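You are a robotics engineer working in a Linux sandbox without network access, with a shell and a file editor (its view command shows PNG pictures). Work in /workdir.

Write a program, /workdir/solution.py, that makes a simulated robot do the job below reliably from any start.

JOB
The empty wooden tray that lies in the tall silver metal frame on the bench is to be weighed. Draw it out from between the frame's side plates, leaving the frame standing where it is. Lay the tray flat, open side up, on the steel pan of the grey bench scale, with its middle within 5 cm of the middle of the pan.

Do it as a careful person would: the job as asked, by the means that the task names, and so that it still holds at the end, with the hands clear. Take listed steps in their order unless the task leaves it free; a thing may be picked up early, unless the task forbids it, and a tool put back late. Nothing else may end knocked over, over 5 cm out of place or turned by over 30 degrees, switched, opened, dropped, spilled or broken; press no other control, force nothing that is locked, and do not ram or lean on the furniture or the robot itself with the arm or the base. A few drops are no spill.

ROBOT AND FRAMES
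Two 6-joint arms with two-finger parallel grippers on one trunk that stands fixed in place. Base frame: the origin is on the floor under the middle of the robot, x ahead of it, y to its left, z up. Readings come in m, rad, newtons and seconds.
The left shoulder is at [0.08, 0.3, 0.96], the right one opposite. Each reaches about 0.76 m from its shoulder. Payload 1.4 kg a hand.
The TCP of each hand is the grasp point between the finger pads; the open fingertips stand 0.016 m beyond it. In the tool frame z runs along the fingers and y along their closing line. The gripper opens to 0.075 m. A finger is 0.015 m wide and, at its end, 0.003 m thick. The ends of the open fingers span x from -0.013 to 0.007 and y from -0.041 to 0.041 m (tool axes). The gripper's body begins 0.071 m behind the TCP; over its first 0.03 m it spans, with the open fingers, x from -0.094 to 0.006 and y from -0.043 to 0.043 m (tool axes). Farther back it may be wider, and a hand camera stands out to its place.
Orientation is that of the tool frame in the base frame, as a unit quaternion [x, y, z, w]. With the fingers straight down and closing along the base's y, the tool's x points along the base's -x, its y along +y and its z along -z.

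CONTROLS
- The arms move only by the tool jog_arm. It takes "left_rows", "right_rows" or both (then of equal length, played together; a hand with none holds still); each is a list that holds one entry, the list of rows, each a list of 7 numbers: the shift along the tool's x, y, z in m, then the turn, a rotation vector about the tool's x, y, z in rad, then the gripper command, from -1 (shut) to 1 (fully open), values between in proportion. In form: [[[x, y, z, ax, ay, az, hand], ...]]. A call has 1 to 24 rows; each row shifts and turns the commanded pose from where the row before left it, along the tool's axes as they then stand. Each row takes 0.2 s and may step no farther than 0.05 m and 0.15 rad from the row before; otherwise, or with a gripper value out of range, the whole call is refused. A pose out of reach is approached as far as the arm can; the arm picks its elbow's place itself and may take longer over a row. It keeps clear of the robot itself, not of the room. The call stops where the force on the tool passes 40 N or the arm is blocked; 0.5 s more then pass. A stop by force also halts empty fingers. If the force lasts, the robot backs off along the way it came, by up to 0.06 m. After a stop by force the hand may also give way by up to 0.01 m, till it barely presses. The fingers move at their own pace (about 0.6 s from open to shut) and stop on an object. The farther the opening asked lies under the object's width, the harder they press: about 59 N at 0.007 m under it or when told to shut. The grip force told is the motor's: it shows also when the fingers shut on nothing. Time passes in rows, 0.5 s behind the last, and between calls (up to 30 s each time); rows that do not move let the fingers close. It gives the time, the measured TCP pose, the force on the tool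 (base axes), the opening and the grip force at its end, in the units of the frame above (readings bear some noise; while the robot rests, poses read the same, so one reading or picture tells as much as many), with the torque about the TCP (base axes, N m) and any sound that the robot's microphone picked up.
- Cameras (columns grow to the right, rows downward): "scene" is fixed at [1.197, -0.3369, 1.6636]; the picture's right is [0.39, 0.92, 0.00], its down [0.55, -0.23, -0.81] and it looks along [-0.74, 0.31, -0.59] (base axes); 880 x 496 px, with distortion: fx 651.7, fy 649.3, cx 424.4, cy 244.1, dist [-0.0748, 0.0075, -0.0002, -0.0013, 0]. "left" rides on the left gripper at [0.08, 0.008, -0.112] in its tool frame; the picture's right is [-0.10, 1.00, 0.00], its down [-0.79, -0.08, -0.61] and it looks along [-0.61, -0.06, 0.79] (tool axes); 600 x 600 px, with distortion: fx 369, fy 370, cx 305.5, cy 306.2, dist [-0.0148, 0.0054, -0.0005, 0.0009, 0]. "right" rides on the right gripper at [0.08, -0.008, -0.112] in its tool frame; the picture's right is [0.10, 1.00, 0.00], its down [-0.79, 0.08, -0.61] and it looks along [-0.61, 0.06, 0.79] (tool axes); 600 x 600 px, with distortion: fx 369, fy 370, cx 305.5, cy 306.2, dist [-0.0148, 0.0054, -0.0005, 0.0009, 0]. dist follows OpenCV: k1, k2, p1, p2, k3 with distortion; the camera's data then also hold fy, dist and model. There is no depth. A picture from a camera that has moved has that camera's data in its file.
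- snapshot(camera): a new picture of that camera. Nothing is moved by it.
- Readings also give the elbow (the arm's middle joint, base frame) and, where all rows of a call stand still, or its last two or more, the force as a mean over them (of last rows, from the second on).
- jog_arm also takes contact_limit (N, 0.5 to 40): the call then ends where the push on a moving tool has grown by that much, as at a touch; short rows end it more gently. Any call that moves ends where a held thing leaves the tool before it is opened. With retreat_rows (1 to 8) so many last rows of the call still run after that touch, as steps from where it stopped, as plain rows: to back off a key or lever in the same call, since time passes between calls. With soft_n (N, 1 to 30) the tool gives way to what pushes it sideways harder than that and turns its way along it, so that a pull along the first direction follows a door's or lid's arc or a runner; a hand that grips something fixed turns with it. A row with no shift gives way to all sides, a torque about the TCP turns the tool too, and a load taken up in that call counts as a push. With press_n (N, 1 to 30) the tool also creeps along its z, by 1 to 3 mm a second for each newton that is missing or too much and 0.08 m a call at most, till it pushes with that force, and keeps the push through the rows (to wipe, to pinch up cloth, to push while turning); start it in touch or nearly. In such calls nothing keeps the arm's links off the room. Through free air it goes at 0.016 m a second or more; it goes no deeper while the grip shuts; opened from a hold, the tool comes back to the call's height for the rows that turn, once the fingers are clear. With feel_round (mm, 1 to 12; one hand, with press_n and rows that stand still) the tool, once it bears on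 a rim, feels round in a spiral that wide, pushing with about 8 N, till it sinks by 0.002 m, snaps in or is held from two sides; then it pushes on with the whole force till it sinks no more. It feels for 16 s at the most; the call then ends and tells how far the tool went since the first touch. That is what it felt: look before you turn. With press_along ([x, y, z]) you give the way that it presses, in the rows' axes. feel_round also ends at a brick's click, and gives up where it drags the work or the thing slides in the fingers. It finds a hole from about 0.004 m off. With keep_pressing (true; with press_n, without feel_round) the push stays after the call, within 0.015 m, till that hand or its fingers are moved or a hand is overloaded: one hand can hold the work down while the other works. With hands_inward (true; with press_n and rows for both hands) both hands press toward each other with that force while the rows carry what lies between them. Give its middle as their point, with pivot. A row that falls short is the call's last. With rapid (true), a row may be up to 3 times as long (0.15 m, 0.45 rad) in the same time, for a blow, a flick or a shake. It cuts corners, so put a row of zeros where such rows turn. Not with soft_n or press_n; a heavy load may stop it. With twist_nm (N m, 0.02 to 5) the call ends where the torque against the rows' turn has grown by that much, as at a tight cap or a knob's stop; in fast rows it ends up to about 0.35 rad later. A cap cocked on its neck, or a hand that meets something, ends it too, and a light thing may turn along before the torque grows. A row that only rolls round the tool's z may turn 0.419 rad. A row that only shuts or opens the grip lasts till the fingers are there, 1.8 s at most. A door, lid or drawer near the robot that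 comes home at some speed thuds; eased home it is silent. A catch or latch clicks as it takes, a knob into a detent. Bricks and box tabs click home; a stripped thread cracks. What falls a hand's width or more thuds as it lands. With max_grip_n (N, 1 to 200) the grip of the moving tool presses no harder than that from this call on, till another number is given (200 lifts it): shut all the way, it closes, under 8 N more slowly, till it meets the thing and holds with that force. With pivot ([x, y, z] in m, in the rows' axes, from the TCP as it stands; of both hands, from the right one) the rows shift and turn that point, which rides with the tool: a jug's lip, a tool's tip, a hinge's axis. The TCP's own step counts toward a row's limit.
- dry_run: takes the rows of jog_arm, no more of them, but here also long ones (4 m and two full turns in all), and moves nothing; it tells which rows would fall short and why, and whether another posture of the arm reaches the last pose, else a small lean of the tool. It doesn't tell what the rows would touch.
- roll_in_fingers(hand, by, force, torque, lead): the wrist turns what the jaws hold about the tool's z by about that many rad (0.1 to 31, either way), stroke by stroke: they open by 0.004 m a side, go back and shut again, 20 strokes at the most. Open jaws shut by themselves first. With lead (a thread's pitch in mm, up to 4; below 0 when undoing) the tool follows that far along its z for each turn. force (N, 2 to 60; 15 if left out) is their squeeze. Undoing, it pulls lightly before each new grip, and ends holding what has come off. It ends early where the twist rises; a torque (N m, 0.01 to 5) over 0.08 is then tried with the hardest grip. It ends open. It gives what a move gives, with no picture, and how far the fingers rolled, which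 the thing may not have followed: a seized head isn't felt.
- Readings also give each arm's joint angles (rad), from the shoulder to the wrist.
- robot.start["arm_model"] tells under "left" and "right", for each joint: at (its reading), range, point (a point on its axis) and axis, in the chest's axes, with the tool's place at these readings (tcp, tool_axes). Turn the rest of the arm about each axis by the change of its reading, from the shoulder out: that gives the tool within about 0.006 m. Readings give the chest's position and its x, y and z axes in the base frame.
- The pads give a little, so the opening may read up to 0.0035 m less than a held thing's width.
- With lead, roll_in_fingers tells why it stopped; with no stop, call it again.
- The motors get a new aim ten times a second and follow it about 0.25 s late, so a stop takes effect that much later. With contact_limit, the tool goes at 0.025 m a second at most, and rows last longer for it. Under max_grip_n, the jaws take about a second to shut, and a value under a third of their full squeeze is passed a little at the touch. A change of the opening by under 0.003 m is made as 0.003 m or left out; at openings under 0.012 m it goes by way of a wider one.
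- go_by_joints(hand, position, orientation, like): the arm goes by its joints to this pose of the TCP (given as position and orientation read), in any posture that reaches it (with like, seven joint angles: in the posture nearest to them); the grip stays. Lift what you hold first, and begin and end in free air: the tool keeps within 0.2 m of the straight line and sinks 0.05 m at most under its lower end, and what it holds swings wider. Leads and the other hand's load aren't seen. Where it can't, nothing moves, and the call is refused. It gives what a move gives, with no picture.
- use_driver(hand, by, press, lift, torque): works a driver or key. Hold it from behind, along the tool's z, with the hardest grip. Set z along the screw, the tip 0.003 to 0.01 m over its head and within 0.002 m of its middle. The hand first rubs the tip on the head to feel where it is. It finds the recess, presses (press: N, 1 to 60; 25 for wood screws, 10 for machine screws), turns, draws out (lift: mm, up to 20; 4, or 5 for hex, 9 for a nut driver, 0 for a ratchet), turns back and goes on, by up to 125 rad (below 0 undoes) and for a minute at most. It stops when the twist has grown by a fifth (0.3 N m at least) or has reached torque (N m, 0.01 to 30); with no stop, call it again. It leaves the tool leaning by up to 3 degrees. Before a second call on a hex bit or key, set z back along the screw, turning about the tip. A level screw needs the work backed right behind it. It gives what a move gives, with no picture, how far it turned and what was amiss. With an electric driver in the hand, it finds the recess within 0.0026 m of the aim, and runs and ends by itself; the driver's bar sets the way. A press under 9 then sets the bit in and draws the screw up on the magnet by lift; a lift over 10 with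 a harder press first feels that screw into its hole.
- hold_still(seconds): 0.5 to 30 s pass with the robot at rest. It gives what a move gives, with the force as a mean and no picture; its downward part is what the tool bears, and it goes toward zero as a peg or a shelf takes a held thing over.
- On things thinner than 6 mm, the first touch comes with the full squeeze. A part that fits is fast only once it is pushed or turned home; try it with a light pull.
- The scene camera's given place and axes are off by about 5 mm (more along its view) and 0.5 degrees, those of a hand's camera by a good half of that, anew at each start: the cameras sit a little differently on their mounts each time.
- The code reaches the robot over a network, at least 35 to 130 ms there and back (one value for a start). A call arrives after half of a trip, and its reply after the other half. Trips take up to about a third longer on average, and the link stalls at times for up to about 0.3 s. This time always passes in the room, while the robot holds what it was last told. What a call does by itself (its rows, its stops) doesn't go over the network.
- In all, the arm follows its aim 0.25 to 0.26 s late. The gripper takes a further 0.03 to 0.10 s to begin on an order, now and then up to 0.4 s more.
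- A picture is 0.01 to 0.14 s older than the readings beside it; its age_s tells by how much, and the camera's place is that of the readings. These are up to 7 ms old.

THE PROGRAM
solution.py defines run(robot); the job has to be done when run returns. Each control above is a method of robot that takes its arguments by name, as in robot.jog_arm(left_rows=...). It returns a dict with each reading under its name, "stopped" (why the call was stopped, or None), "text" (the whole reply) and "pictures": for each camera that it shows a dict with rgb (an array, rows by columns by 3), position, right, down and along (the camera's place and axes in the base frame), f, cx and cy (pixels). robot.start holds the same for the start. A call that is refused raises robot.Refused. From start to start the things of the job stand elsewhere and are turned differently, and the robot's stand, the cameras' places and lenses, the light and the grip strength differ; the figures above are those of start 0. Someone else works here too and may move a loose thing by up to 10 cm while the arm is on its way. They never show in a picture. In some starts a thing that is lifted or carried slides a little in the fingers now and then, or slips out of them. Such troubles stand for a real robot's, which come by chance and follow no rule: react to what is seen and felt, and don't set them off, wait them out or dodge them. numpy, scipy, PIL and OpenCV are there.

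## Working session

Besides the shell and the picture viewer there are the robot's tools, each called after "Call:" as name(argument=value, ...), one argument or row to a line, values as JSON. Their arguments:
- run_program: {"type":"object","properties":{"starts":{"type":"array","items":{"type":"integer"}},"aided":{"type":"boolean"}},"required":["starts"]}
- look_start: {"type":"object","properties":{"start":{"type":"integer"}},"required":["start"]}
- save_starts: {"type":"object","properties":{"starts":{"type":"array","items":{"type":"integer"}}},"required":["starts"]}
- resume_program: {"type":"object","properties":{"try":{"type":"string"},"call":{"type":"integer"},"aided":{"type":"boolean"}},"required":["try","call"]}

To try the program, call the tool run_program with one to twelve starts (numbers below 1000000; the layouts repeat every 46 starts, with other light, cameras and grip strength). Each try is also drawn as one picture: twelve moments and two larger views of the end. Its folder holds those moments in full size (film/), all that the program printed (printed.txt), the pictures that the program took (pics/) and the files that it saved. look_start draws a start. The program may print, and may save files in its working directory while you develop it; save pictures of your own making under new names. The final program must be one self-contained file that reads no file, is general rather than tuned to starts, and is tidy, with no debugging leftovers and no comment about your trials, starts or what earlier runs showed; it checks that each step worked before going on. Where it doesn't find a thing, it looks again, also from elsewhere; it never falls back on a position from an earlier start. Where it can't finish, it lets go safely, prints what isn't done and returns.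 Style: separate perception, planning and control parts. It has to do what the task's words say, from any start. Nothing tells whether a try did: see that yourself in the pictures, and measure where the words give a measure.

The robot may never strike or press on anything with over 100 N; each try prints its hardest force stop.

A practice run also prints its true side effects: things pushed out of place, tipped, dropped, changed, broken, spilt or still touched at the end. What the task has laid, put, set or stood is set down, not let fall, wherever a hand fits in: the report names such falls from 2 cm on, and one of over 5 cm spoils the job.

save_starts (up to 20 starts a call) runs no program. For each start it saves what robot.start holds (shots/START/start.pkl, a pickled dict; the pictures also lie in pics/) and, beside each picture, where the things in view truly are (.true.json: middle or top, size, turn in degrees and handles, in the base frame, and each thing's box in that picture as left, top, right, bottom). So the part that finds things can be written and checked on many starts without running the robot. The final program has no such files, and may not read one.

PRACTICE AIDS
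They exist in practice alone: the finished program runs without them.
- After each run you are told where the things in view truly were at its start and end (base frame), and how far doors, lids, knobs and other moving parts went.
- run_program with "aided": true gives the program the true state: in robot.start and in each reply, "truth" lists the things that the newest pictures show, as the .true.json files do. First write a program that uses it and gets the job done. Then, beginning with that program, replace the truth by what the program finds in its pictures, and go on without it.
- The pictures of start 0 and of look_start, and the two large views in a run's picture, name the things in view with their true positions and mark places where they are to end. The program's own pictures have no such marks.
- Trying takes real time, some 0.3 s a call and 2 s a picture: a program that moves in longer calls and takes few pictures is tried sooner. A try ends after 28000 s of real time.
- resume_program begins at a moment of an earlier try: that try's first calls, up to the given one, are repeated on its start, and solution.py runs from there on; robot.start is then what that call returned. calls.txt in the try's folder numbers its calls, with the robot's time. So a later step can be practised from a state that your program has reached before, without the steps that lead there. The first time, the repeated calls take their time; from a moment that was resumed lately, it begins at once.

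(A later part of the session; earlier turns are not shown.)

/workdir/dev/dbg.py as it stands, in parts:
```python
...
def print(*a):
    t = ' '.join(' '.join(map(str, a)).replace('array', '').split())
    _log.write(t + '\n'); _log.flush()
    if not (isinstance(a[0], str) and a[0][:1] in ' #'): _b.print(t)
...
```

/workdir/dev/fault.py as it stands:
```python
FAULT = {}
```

Call:
run_program(
  starts=[920,922,924,927,930,936,939,943,944,950,955,959],
  aided=false,
)

```text
start 920: the program ran to its end; ended at 194 s after 94 calls; force stops 0; side effects: none; picture: runs/059_start920/film.png
truly, at the start (base frame, m): empty wooden tray middle [0.507, 0.07, 0.897], turned -90.0 degrees; bench scale pan top [0.567, 0.4, 0.985], turned -90.0 degrees; bench scale tare button middle [0.373, 0.34, 0.944], slid to -0.0 (shut 0.0, open 0.002); bench scale middle [0.547, 0.4, 1.06], turned -90.0 degrees; metal frame middle [0.507, 0.07, 1.045], turned -90.0 degrees; brass cartridge middle [0.569, -0.41, 0.893], turned 3.0 degrees; brass cartridge middle [0.591, -0.41, 0.893], turned 3.0 degrees; brass cartridge middle [0.612, -0.41, 0.893], turned 3.0 degrees; brass cartridge middle [0.634, -0.41, 0.893], turned 3.0 degrees; brass cartridge middle [0.569, -0.21, 0.893], turned 3.0 degrees; brass cartridge middle [0.655, -0.41, 0.893], turned 3.0 degrees
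truly, at the end (base frame, m): empty wooden tray middle [0.569, 0.395, 0.998], turned -89.0 degrees; bench scale pan top [0.567, 0.4, 0.985], turned -90.0 degrees; bench scale tare button middle [0.373, 0.34, 0.944], slid to -0.0 (shut 0.0, open 0.002); bench scale middle [0.547, 0.4, 1.06], turned -90.0 degrees; brass cartridge middle [0.569, -0.41, 0.893], turned 3.0 degrees; brass cartridge middle [0.591, -0.41, 0.893], turned 3.0 degrees; brass cartridge middle [0.612, -0.41, 0.893], turned 3.0 degrees; brass cartridge middle [0.634, -0.41, 0.893], turned 3.0 degrees
truly, parts that move: bench scale tare button slides from 0 (shut) to 2 (open) mm: -0 at the start, -0 to -0 on the way, -0 at the end; right bench drawer slides from 0 (shut) to 360 (open) mm: 0 at the start, 0 to 0 on the way, 0 at the end; left bench drawer slides from 0 (shut) to 360 (open) mm: 0 at the start, 0 to 0 on the way, 0 at the end
Done: the tray lies on the pan.

start 922: the program ran to its end; ended at 196 s after 97 calls; force stops 0; side effects: none; picture: runs/059_start922/film.png
truly, at the start (base frame, m): empty wooden tray middle [0.518, -0.03, 0.897], turned -90.0 degrees; bench scale pan top [0.574, 0.3, 0.98], turned -90.0 degrees; bench scale tare button middle [0.382, 0.24, 0.932], slid to -0.0 (shut 0.0, open 0.002); brass cartridge middle [0.58, -0.31, 0.893], turned 3.0 degrees; bench scale middle [0.551, 0.3, 1.054], turned -90.0 degrees; right bench drawer middle [0.549, -0.2, 0.752], slid to 0.0 (shut 0.0, open 0.36); brass cartridge middle [0.602, -0.31, 0.893], turned 3.0 degrees; brass cartridge middle [0.623, -0.31, 0.893], turned 3.0 degrees; brass cartridge middle [0.645, -0.31, 0.893], turned 3.0 degrees; brass cartridge middle [0.602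, -0.51, 0.893], turned 3.0 degrees; brass cartridge middle [0.58, -0.51, 0.893], turned 3.0 degrees; brass cartridge middle [0.666, -0.31, 0.893], turned 3.0 degrees; part-filled wooden tray middle [0.688, -0.31, 0.893], turned -90.0 degrees; brass cartridge middle [0.645, -0.51, 0.893], turned 3.0 degrees; brass cartridge middle [0.623, -0.51, 0.893], turned 3.0 degrees; brass cartridge middle [0.71, -0.31, 0.893], turned 3.0 degrees
truly, at the end (base frame, m): empty wooden tray middle [0.575, 0.298, 0.993], turned -89.0 degrees; bench scale pan top [0.574, 0.3, 0.98], turned -90.0 degrees; bench scale tare button middle [0.382, 0.24, 0.932], slid to -0.0 (shut 0.0, open 0.002); brass cartridge middle [0.58, -0.51, 0.893], turned 3.0 degrees; brass cartridge middle [0.602, -0.51, 0.893], turned 3.0 degrees; brass cartridge middle [0.623, -0.51, 0.893], turned 3.0 degrees; brass cartridge middle [0.58, -0.31, 0.893], turned 3.0 degrees; bench scale middle [0.551, 0.3, 1.054], turned -90.0 degrees; brass cartridge middle [0.645, -0.51, 0.893], turned 3.0 degrees
truly, parts that move: bench scale tare button slides from 0 (shut) to 2 (open) mm: -0 at the start, -0 to -0 on the way, -0 at the end; right bench drawer slides from 0 (shut) to 360 (open) mm: 0 at the start, 0 to 0 on the way, 0 at the end; left bench drawer slides from 0 (shut) to 360 (open) mm: 0 at the start, 0 to 0 on the way, 0 at the end
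Done: the tray lies on the pan.

start 924: the program ran to its end; ended at 189 s after 85 calls; force stops 0; side effects: none; picture: runs/059_start924/film.png
truly, at the start (base frame, m): empty wooden tray middle [0.517, 0.07, 0.897], turned -90.0 degrees; bench scale pan top [0.573, 0.4, 0.98], turned -90.0 degrees; bench scale tare button middle [0.381, 0.34, 0.932], slid to -0.0 (shut 0.0, open 0.002); brass cartridge middle [0.579, -0.21, 0.893], turned 3.0 degrees; brass cartridge middle [0.579, -0.41, 0.893], turned 3.0 degrees; brass cartridge middle [0.601, -0.41, 0.893], turned 3.0 degrees; brass cartridge middle [0.601, -0.21, 0.893], turned 3.0 degrees; brass cartridge middle [0.622, -0.21, 0.893], turned 3.0 degrees; brass cartridge middle [0.622, -0.41, 0.893], turned 3.0 degrees; right bench drawer middle [0.549, -0.1, 0.752], slid to 0.0 (shut 0.0, open 0.36); brass cartridge middle [0.644, -0.41, 0.893], turned 3.0 degrees; brass cartridge middle [0.644, -0.21, 0.893], turned 3.0 degrees; bench scale middle [0.55, 0.4, 1.054], turned -90.0 degrees; brass cartridge middle [0.665, -0.21, 0.893], turned 3.0 degrees; brass cartridge middle [0.665, -0.41, 0.893], turned 3.0 degrees; brass cartridge middle [0.687, -0.41, 0.893], turned 3.0 degrees
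truly, at the end (base frame, m): empty wooden tray middle [0.565, 0.4, 0.993], turned -90.0 degrees; bench scale pan top [0.573, 0.4, 0.98], turned -90.0 degrees; bench scale tare button middle [0.381, 0.34, 0.932], slid to -0.0 (shut 0.0, open 0.002); bench scale middle [0.55, 0.4, 1.054], turned -90.0 degrees; brass cartridge middle [0.579, -0.41, 0.893], turned 3.0 degrees; brass cartridge middle [0.601, -0.41, 0.893], turned 3.0 degrees; brass cartridge middle [0.622, -0.41, 0.893], turned 3.0 degrees
truly, parts that move: bench scale tare button slides from 0 (shut) to 2 (open) mm: -0 at the start, -0 to -0 on the way, -0 at the end; right bench drawer slides from 0 (shut) to 360 (open) mm: 0 at the start, 0 to 0 on the way, 0 at the end; left bench drawer slides from 0 (shut) to 360 (open) mm: 0 at the start, 0 to 0 on the way, 0 at the end
Done: the tray lies on the pan.

start 927: the program ran to its end; ended at 198 s after 95 calls; force stops 0; side effects: none; picture: runs/059_start927/film.png
truly, at the start (base frame, m): empty wooden tray middle [0.614, -0.13, 0.897], turned -90.0 degrees; bench scale pan top [0.674, 0.2, 0.985], turned -90.0 degrees; bench scale tare button middle [0.48, 0.14, 0.944], slid to -0.0 (shut 0.0, open 0.002); right bench drawer middle [0.449, -0.3, 0.752], slid to 0.0 (shut 0.0, open 0.36); bench scale middle [0.654, 0.2, 1.06], turned -90.0 degrees; left bench drawer middle [0.449, 0.6, 0.752], slid to 0.0 (shut 0.0, open 0.36)
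truly, at the end (base frame, m): empty wooden tray middle [0.677, 0.198, 0.998], turned -71.0 degrees; bench scale pan top [0.674, 0.2, 0.985], turned -90.0 degrees; right bench drawer middle [0.449, -0.3, 0.752], slid to 0.0 (shut 0.0, open 0.36)
truly, parts that move: bench scale tare button slides from 0 (shut) to 2 (open) mm: -0 at the start, -0 to -0 on the way, -0 at the end; right bench drawer slides from 0 (shut) to 360 (open) mm: 0 at the start, 0 to 0 on the way, 0 at the end; left bench drawer slides from 0 (shut) to 360 (open) mm: 0 at the start, 0 to 0 on the way, 0 at the end
Done: the tray lies on the pan.

start 930: the program ran to its end; ended at 206 s after 92 calls; force stops 0; side effects: none; picture: runs/059_start930/film.png
truly, at the start (base frame, m): empty wooden tray middle [0.46, -0.08, 0.897], turned -90.0 degrees; bench scale pan top [0.516, 0.25, 0.979], turned -90.0 degrees; brass cartridge middle [0.522, -0.36, 0.893], turned 3.0 degrees; right bench drawer middle [0.499, -0.25, 0.752], slid to 0.0 (shut 0.0, open 0.36); brass cartridge middle [0.544, -0.36, 0.893], turned 3.0 degrees; brass cartridge middle [0.565, -0.36, 0.893], turned 3.0 degrees; brass cartridge middle [0.587, -0.36, 0.893], turned 3.0 degrees; bench scale tare button middle [0.324, 0.19, 0.931], slid to -0.0 (shut 0.0, open 0.002); brass cartridge middle [0.608, -0.36, 0.893], turned 3.0 degrees; part-filled wooden tray middle [0.63, -0.36, 0.893], turned -90.0 degrees; bench scale middle [0.493, 0.25, 1.054], turned -90.0 degrees; brass cartridge middle [0.652, -0.36, 0.893], turned 3.0 degrees; metal frame middle [0.46, -0.08, 1.045], turned -90.0 degrees; brass cartridge middle [0.587, -0.56, 0.893], turned 3.0 degrees; brass cartridge middle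 [0.63, -0.56, 0.893], turned 3.0 degrees; brass cartridge middle [0.608, -0.56, 0.893], turned 3.0 degrees
truly, at the end (base frame, m): empty wooden tray middle [0.504, 0.256, 0.992], turned -55.0 degrees; bench scale pan top [0.516, 0.25, 0.979], turned -90.0 degrees; brass cartridge middle [0.522, -0.56, 0.893], turned 3.0 degrees; brass cartridge middle [0.544, -0.56, 0.893], turned 3.0 degrees; brass cartridge middle [0.522, -0.36, 0.893], turned 3.0 degrees; bench scale tare button middle [0.324, 0.19, 0.931], slid to -0.0 (shut 0.0, open 0.002); brass cartridge middle [0.565, -0.56, 0.893], turned 3.0 degrees; brass cartridge middle [0.587, -0.56, 0.893], turned 3.0 degrees; brass cartridge middle [0.544, -0.36, 0.893], turned 3.0 degrees; brass cartridge middle [0.565, -0.36, 0.893], turned 3.0 degrees; bench scale middle [0.493, 0.25, 1.054], turned -90.0 degrees; brass cartridge middle [0.608, -0.56, 0.893], turned 3.0 degrees; brass cartridge middle [0.63, -0.56, 0.893], turned 3.0 degrees; brass cartridge middle [0.587, -0.36, 0.893], turned 3.0 degrees; full wooden tray middle [0.63, -0.56, 0.893], turned -90.0 degrees; brass cartridge middle [0.608, -0.36, 0.893], turned 3.0 degrees
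truly, parts that move: right bench drawer slides from 0 (shut) to 360 (open) mm: 0 at the start, 0 to 0 on the way, 0 at the end; bench scale tare button slides from 0 (shut) to 2 (open) mm: -0 at the start, -0 to -0 on the way, -0 at the end; left bench drawer slides from 0 (shut) to 360 (open) mm: 0 at the start, 0 to 0 on the way, 0 at the end
Setback: the tray is held up on its way.
Done: the tray lies on the pan.

start 936: the program ran to its end; ended at 184 s after 92 calls; force stops 0; side effects: none; picture: runs/059_start936/film.png
truly, at the start (base frame, m): empty wooden tray middle [0.63, -0.034, 0.897], turned -90.0 degrees; bench scale pan top [0.69, 0.296, 0.985], turned -90.0 degrees; bench scale tare button middle [0.496, 0.236, 0.944], slid to -0.0 (shut 0.0, open 0.002); right bench drawer middle [0.499, -0.15, 0.752], slid to 0.0 (shut 0.0, open 0.36); brass cartridge middle [0.692, -0.314, 0.893], turned 3.0 degrees; bench scale middle [0.67, 0.296, 1.06], turned -90.0 degrees; brass cartridge middle [0.714, -0.314, 0.893], turned 3.0 degrees; brass cartridge middle [0.735, -0.314, 0.893], turned 3.0 degrees; brass cartridge middle [0.692, -0.514, 0.893], turned 3.0 degrees; brass cartridge middle [0.757, -0.314, 0.893], turned 3.0 degrees; brass cartridge middle [0.714, -0.514, 0.893], turned 3.0 degrees
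truly, at the end (base frame, m): empty wooden tray middle [0.709, 0.295, 0.998], turned -90.0 degrees; bench scale pan top [0.69, 0.296, 0.985], turned -90.0 degrees; bench scale tare button middle [0.496, 0.236, 0.944], slid to -0.0 (shut 0.0, open 0.002)
truly, parts that move: bench scale tare button slides from 0 (shut) to 2 (open) mm: -0 at the start, -0 to -0 on the way, -0 at the end; right bench drawer slides from 0 (shut) to 360 (open) mm: 0 at the start, 0 to 0 on the way, 0 at the end
Done: the tray lies on the pan.

start 939: the program ran to its end; ended at 196 s after 88 calls; force stops 0; side effects: none; picture: runs/059_start939/film.png
truly, at the start (base frame, m): empty wooden tray middle [0.494, 0.12, 0.897], turned -90.0 degrees; bench scale pan top [0.554, 0.45, 0.985], turned -90.0 degrees; bench scale tare button middle [0.36, 0.39, 0.944], slid to -0.0 (shut 0.0, open 0.002); brass cartridge middle [0.556, -0.36, 0.893], turned 3.0 degrees; brass cartridge middle [0.578, -0.36, 0.893], turned 3.0 degrees; brass cartridge middle [0.556, -0.16, 0.893], turned 3.0 degrees; brass cartridge middle [0.599, -0.36, 0.893], turned 3.0 degrees; brass cartridge middle [0.578, -0.16, 0.893], turned 3.0 degrees; brass cartridge middle [0.599, -0.16, 0.893], turned 3.0 degrees; bench scale middle [0.534, 0.45, 1.06], turned -90.0 degrees; right bench drawer middle [0.499, -0.05, 0.752], slid to 0.0 (shut 0.0, open 0.36); brass cartridge middle [0.642, -0.36, 0.893], turned 3.0 degrees; brass cartridge middle [0.621, -0.16, 0.893], turned 3.0 degrees; brass cartridge middle [0.642, -0.16, 0.893], turned 3.0 degrees; full wooden tray middle [0.664, -0.36, 0.893], turned -90.0 degrees; part-filled wooden tray middle [0.664, -0.16, 0.893], turned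 -90.0 degrees
truly, at the end (base frame, m): empty wooden tray middle [0.561, 0.442, 0.998], turned -90.0 degrees; bench scale pan top [0.554, 0.45, 0.985], turned -90.0 degrees; bench scale middle [0.534, 0.45, 1.06], turned -90.0 degrees; brass cartridge middle [0.556, -0.36, 0.893], turned 3.0 degrees; brass cartridge middle [0.578, -0.36, 0.893], turned 3.0 degrees; brass cartridge middle [0.599, -0.36, 0.893], turned 3.0 degrees
truly, parts that move: bench scale tare button slides from 0 (shut) to 2 (open) mm: -0 at the start, -0 to -0 on the way, -0 at the end; right bench drawer slides from 0 (shut) to 360 (open) mm: 0 at the start, 0 to 0 on the way, 0 at the end
Done: the tray lies on the pan.

start 943: the program ran to its end; ended at 484 s after 210 calls; force stops 0; side effects: none; picture: runs/059_start943/film.png
truly, at the start (base frame, m): empty wooden tray middle [0.68, -0.276, 0.897], turned -90.0 degrees; bench scale pan top [0.74, 0.054, 0.985], turned -90.0 degrees; left bench drawer middle [0.549, 0.4, 0.752], slid to 0.0 (shut 0.0, open 0.36); right bench drawer middle [0.549, -0.5, 0.752], slid to 0.0 (shut 0.0, open 0.36); bench scale tare button middle [0.546, -0.006, 0.944], slid to -0.0 (shut 0.0, open 0.002); metal frame middle [0.68, -0.276, 1.045], turned -90.0 degrees
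truly, at the end (base frame, m): empty wooden tray middle [0.75, 0.047, 0.998], turned -90.0 degrees; bench scale pan top [0.74, 0.054, 0.985], turned -90.0 degrees; right bench drawer middle [0.549, -0.5, 0.752], slid to 0.0 (shut 0.0, open 0.36)
truly, parts that move: left bench drawer slides from 0 (shut) to 360 (open) mm: 0 at the start, 0 to 0 on the way, 0 at the end; right bench drawer slides from 0 (shut) to 360 (open) mm: 0 at the start, 0 to 0 on the way, 0 at the end; bench scale tare button slides from 0 (shut) to 2 (open) mm: -0 at the start, -0 to -0 on the way, -0 at the end
Setback: the tray slipped out of the fingers.
Setback: the tray slipped out of the fingers.
Setback: the tray slipped out of the fingers.
Done: the tray lies on the pan.

start 944: the program ran to its end; ended at 205 s after 95 calls; force stops 0; side effects: none; picture: runs/059_start944/film.png
truly, at the start (base frame, m): empty wooden tray middle [0.665, -0.18, 0.897], turned -90.0 degrees; bench scale pan top [0.725, 0.15, 0.985], turned -90.0 degrees; right bench drawer middle [0.499, -0.35, 0.752], slid to 0.0 (shut 0.0, open 0.36); bench scale tare button middle [0.531, 0.09, 0.944], slid to -0.0 (shut 0.0, open 0.002); left bench drawer middle [0.499, 0.55, 0.752], slid to 0.0 (shut 0.0, open 0.36); metal frame middle [0.665, -0.18, 1.045], turned -90.0 degrees; bench scale middle [0.705, 0.15, 1.06], turned -90.0 degrees
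truly, at the end (base frame, m): empty wooden tray middle [0.719, 0.141, 0.998], turned -41.0 degrees; bench scale pan top [0.725, 0.15, 0.985], turned -90.0 degrees; left bench drawer middle [0.499, 0.55, 0.752], slid to 0.0 (shut 0.0, open 0.36); right bench drawer middle [0.499, -0.35, 0.752], slid to 0.0 (shut 0.0, open 0.36)
truly, parts that move: right bench drawer slides from 0 (shut) to 360 (open) mm: 0 at the start, 0 to 0 on the way, 0 at the end; bench scale tare button slides from 0 (shut) to 2 (open) mm: -0 at the start, -0 to -0 on the way, -0 at the end; left bench drawer slides from 0 (shut) to 360 (open) mm: 0 at the start, 0 to 0 on the way, 0 at the end
Done: the tray lies on the pan.

start 950: the program ran to its end; ended at 160 s after 43 calls; force stops 0; side effects: empty tray is still touched; empty tray doesn't lie flat; picture: runs/059_start950/film.png
truly, at the start (base frame, m): empty wooden tray middle [0.467, -0.23, 0.897], turned -90.0 degrees; bench scale pan top [0.527, 0.1, 0.985], turned -90.0 degrees; bench scale tare button middle [0.333, 0.04, 0.944], slid to -0.0 (shut 0.0, open 0.002); bench scale middle [0.507, 0.1, 1.06], turned -90.0 degrees; brass cartridge middle [0.529, -0.51, 0.893], turned 3.0 degrees; metal frame middle [0.467, -0.23, 1.045], turned -90.0 degrees; brass cartridge middle [0.551, -0.51, 0.893], turned 3.0 degrees; right bench drawer middle [0.449, -0.4, 0.752], slid to 0.0 (shut 0.0, open 0.36); brass cartridge middle [0.572, -0.51, 0.893], turned 3.0 degrees; left bench drawer middle [0.449, 0.5, 0.752], slid to 0.0 (shut 0.0, open 0.36); brass cartridge middle [0.594, -0.51, 0.893], turned 3.0 degrees; brass cartridge middle [0.615, -0.51, 0.893], turned 3.0 degrees; brass cartridge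 middle [0.551, -0.71, 0.893], turned 3.0 degrees; brass cartridge middle [0.529, -0.71, 0.893], turned 3.0 degrees; part-filled wooden tray middle [0.637, -0.51, 0.893], turned -90.0 degrees; brass cartridge middle [0.594, -0.71, 0.893], turned 3.0 degrees
truly, at the end (base frame, m): empty wooden tray middle [0.24, -0.233, 0.886], turned -90.0 degrees; bench scale pan top [0.527, 0.1, 0.985], turned -90.0 degrees; brass cartridge middle [0.529, -0.51, 0.893], turned 3.0 degrees; brass cartridge middle [0.551, -0.51, 0.893], turned 3.0 degrees; left bench drawer middle [0.449, 0.5, 0.752], slid to 0.0 (shut 0.0, open 0.36); brass cartridge middle [0.572, -0.51, 0.893], turned 3.0 degrees; metal frame middle [0.467, -0.23, 1.045], turned -90.0 degrees; brass cartridge middle [0.551, -0.71, 0.893], turned 3.0 degrees; brass cartridge middle [0.529, -0.71, 0.893], turned 3.0 degrees; brass cartridge middle [0.594, -0.51, 0.893], turned 3.0 degrees; right bench drawer middle [0.449, -0.4, 0.752], slid to 0.0 (shut 0.0, open 0.36); brass cartridge middle [0.615, -0.51, 0.893], turned 3.0 degrees; brass cartridge middle [0.572, -0.71, 0.893], turned 3.0 degrees; brass cartridge middle [0.594, -0.71, 0.893], turned 3.0 degrees; part-filled wooden tray middle [0.637, -0.51, 0.893], turned -90.0 degrees; brass cartridge middle [0.659, -0.51, 0.893], turned 3.0 degrees
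truly, parts that move: bench scale tare button slides from 0 (shut) to 2 (open) mm: -0 at the start, -0 to -0 on the way, -0 at the end; right bench drawer slides from 0 (shut) to 360 (open) mm: 0 at the start, 0 to 0 on the way, 0 at the end; left bench drawer slides from 0 (shut) to 360 (open) mm: 0 at the start, 0 to 0 on the way, 0 at the end
Setback: the tray slipped out of the fingers.
Setback: neither hand can take the tray and bring it to the pan.
Setback: neither hand can take the tray and bring it to the pan.
Setback: neither hand can take the tray and bring it to the pan.
Setback: neither hand can take the tray and bring it to the pan.
Not done: the tray does not lie on the middle of the pan.

start 955: the program ran to its end; ended at 420 s after 218 calls; force stops 0; side effects: none; picture: runs/059_start955/film.png
truly, at the start (base frame, m): empty wooden tray middle [0.68, -0.27, 0.897], turned -90.0 degrees; bench scale pan top [0.74, 0.06, 0.985], turned -90.0 degrees; right bench drawer middle [0.549, -0.4, 0.752], slid to 0.0 (shut 0.0, open 0.36); left bench drawer middle [0.549, 0.5, 0.752], slid to 0.0 (shut 0.0, open 0.36); bench scale tare button middle [0.546, 0.0, 0.944], slid to -0.0 (shut 0.0, open 0.002); metal frame middle [0.68, -0.27, 1.045], turned -90.0 degrees
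truly, at the end (base frame, m): empty wooden tray middle [0.759, 0.061, 0.998], turned -91.0 degrees; bench scale pan top [0.74, 0.06, 0.985], turned -90.0 degrees; left bench drawer middle [0.549, 0.5, 0.752], slid to 0.0 (shut 0.0, open 0.36)
truly, parts that move: right bench drawer slides from 0 (shut) to 360 (open) mm: 0 at the start, 0 to 0 on the way, 0 at the end; left bench drawer slides from 0 (shut) to 360 (open) mm: 0 at the start, 0 to 0 on the way, 0 at the end; bench scale tare button slides from 0 (shut) to 2 (open) mm: -0 at the start, -0 to -0 on the way, -0 at the end
Setback: the right hand slipped off the tray.
Setback: the tray slipped out of the fingers.
Done: the tray lies on the pan.

start 959: the program ran to its end; ended at 228 s after 110 calls; force stops 0; side effects: none; picture: runs/059_start959/film.png
truly, at the start (base frame, m): empty wooden tray middle [0.68, -0.277, 0.897], turned -90.0 degrees; bench scale pan top [0.74, 0.053, 0.985], turned -90.0 degrees; right bench drawer middle [0.549, -0.4, 0.752], slid to 0.0 (shut 0.0, open 0.36); left bench drawer middle [0.549, 0.5, 0.752], slid to 0.0 (shut 0.0, open 0.36); bench scale tare button middle [0.546, -0.007, 0.944], slid to -0.0 (shut 0.0, open 0.002); metal frame middle [0.68, -0.277, 1.045], turned -90.0 degrees
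truly, at the end (base frame, m): empty wooden tray middle [0.751, 0.051, 0.998], turned -79.0 degrees; bench scale pan top [0.74, 0.053, 0.985], turned -90.0 degrees
truly, parts that move: right bench drawer slides from 0 (shut) to 360 (open) mm: 0 at the start, 0 to 0 on the way, 0 at the end; left bench drawer slides from 0 (shut) to 360 (open) mm: 0 at the start, 0 to 0 on the way, 0 at the end; bench scale tare button slides from 0 (shut) to 2 (open) mm: -0 at the start, -0 to -0 on the way, -0 at the end
Setback: the fingers did not close on the tray's wall alone.
Done: the tray lies on the pan.
```

View /workdir/runs/059_start950/film.png

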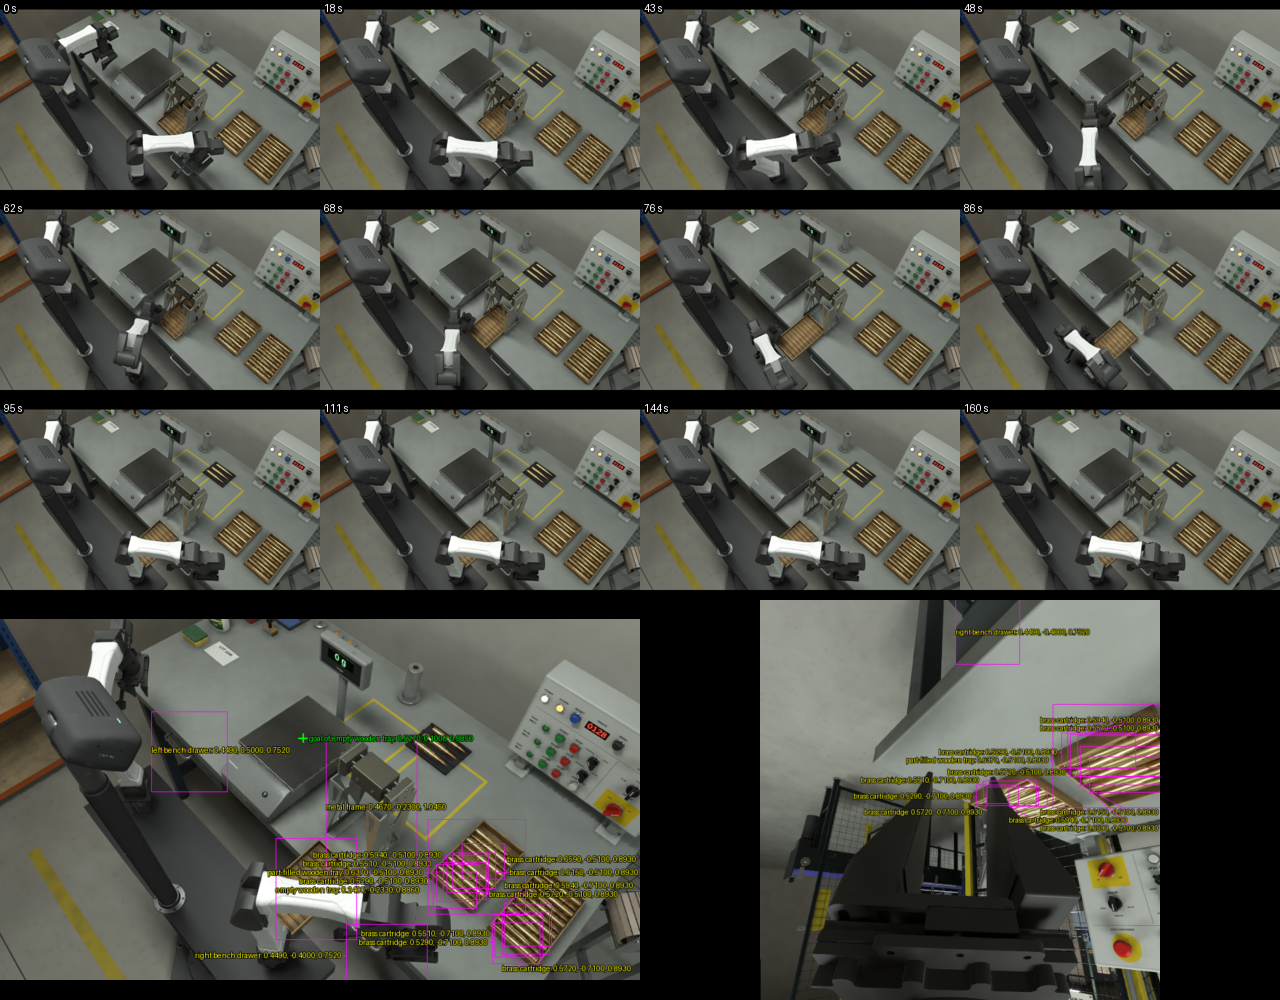

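```bash
cd /workdir/runs/059_start950; ls . film pics; cat printed.txt; cut -c1-260 calls.txt
```

```text
.:
calls.txt
film
film.png
pics
printed.txt
solution.py

film:
00_0s.png
01_18s.png
02_43s.png
03_48s.png
04_62s.png
05_68s.png
06_76s.png
07_86s.png
08_95s.png
09_111s.png
10_144s.png
11_160s.png

pics:
000_left.json
000_left.png
000_right.json
000_right.png
000_scene.json
000_scene.png
011_scene.json
011_scene.png
017_scene.json
017_scene.png
018_right.json
018_right.png
021_right.json
021_right.png
023_right.json
023_right.png
027_scene.json
027_scene.png
029_scene.json
029_scene.png
031_scene.json
031_scene.png
033_scene.json
033_scene.png
035_scene.json
035_scene.png
046_scene.json
046_scene.png
047_scene.json
047_scene.png
048_scene.json
048_scene.png
049_scene.json
049_scene.png
050_scene.json
050_scene.png
Setback: the tray slipped out of the fingers.
Setback: neither hand can take the tray and bring it to the pan.
Setback: neither hand can take the tray and bring it to the pan.
Setback: neither hand can take the tray and bring it to the pan.
Setback: neither hand can take the tray and bring it to the pan.
Not done: the tray does not lie on the middle of the pan.
1 11.6 s jog_arm
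2 12.8 s jog_arm
3 14.2 s jog_arm
4 15.6 s jog_arm
5 17.8 s jog_arm
6 19.0 s jog_arm
7 20.2 s jog_arm
8 21.2 s jog_arm
9 21.3 s snapshot
10 43.2 s jog_arm
11 44.7 s jog_arm
12 46.1 s jog_arm
13 47.6 s jog_arm
14 47.6 s snapshot
15 54.5 s snapshot
16 56.9 s jog_arm
17 57.0 s snapshot
18 59.1 s jog_arm
19 59.2 s snapshot
20 61.6 s jog_arm
21 63.0 s jog_arm
22 63.1 s snapshot
23 67.5 s jog_arm
24 67.6 s snapshot
25 71.7 s jog_arm
26 71.8 s snapshot
27 75.9 s jog_arm
28 76.0 s snapshot
29 79.8 s jog_arm
30 79.9 s snapshot
31 83.0 s jog_arm
32 84.6 s jog_arm
33 86.4 s jog_arm
34 88.0 s jog_arm
35 90.6 s jog_arm
36 91.8 s jog_arm
37 93.6 s jog_arm
38 95.0 s jog_arm
39 95.1 s snapshot
40 110.6 s snapshot
41 127.2 s snapshot
42 143.9 s snapshot
43 160.2 s snapshot
```

```bash
cd /workdir/runs/059_start950; python - <<'E'
from PIL import Image
ims=[Image.open(f) for f in ['pics/035_scene.png','film/07_86s.png','pics/046_scene.png','film/11_160s.png']]
print([i.size for i in ims])
W=Image.new('RGB',(1400,1000))
for k,i in enumerate(ims):
    w,h=i.size
    c=i.crop((int(w*0.25),int(h*0.42),int(w*0.7),h)).resize((700,500),Image.LANCZOS)
    W.paste(c,((k%2)*700,(k//2)*500))
W.save('/tmp/v950.png')
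E
ls /workdir/dev /workdir/dev/parts; cat /workdir/dev/mk.sh
```

```text
[(880, 496), (640, 400), (880, 496), (640, 400)]
/workdir/dev:
a.jpg
b.jpg
bound.pkl
cal.py
cf.txt
cs.txt
dbg.py
e1.py
e2.py
e3.py
e4.py
expbase.py
fault.py
final_044.py
final_059.py
lg.sh
lib.py
mk.sh
mm.py
mont.py
o1.txt
o2.txt
o3.txt
o4.txt
o5.txt
o6.txt
parts
parts_v1
parts_v2
parts_v3
parts_v4
parts_v5
parts_v6
parts_v7
pf.py
pr.py
reach.py
rp.py
sh2.py
sheet.py
sheet0.jpg
sheet12.jpg
sheet18.jpg
sheet24.jpg
sheet30.jpg
sheet6.jpg
t1.py
t10.py
t11.py
t12.py
t12s.py
t13.py
t14.py
t15.py
t16.py
t17.py
t18.py
t19.py
t2.py
t20.py
t21.py
t22.py
t23.py
t24.py
t3.py
t4.py
t5.py
t6.py
t7.py
t8.py
t9.py
tab.py
vis.py
x1.py
x2.py

/workdir/dev/parts:
a_geom.py
b_perc.py
c_plan.py
d_ctrl.py
e_job.py
#!/bin/bash
cd /workdir/dev
if [ "$1" = final ]; then cat parts/*.py | grep -v '# DEBUG$' > ../solution.py; else cat parts/*.py fault.py dbg.py > ../solution.py; fi
python3 -m py_compile ../solution.py && wc -l ../solution.py
```

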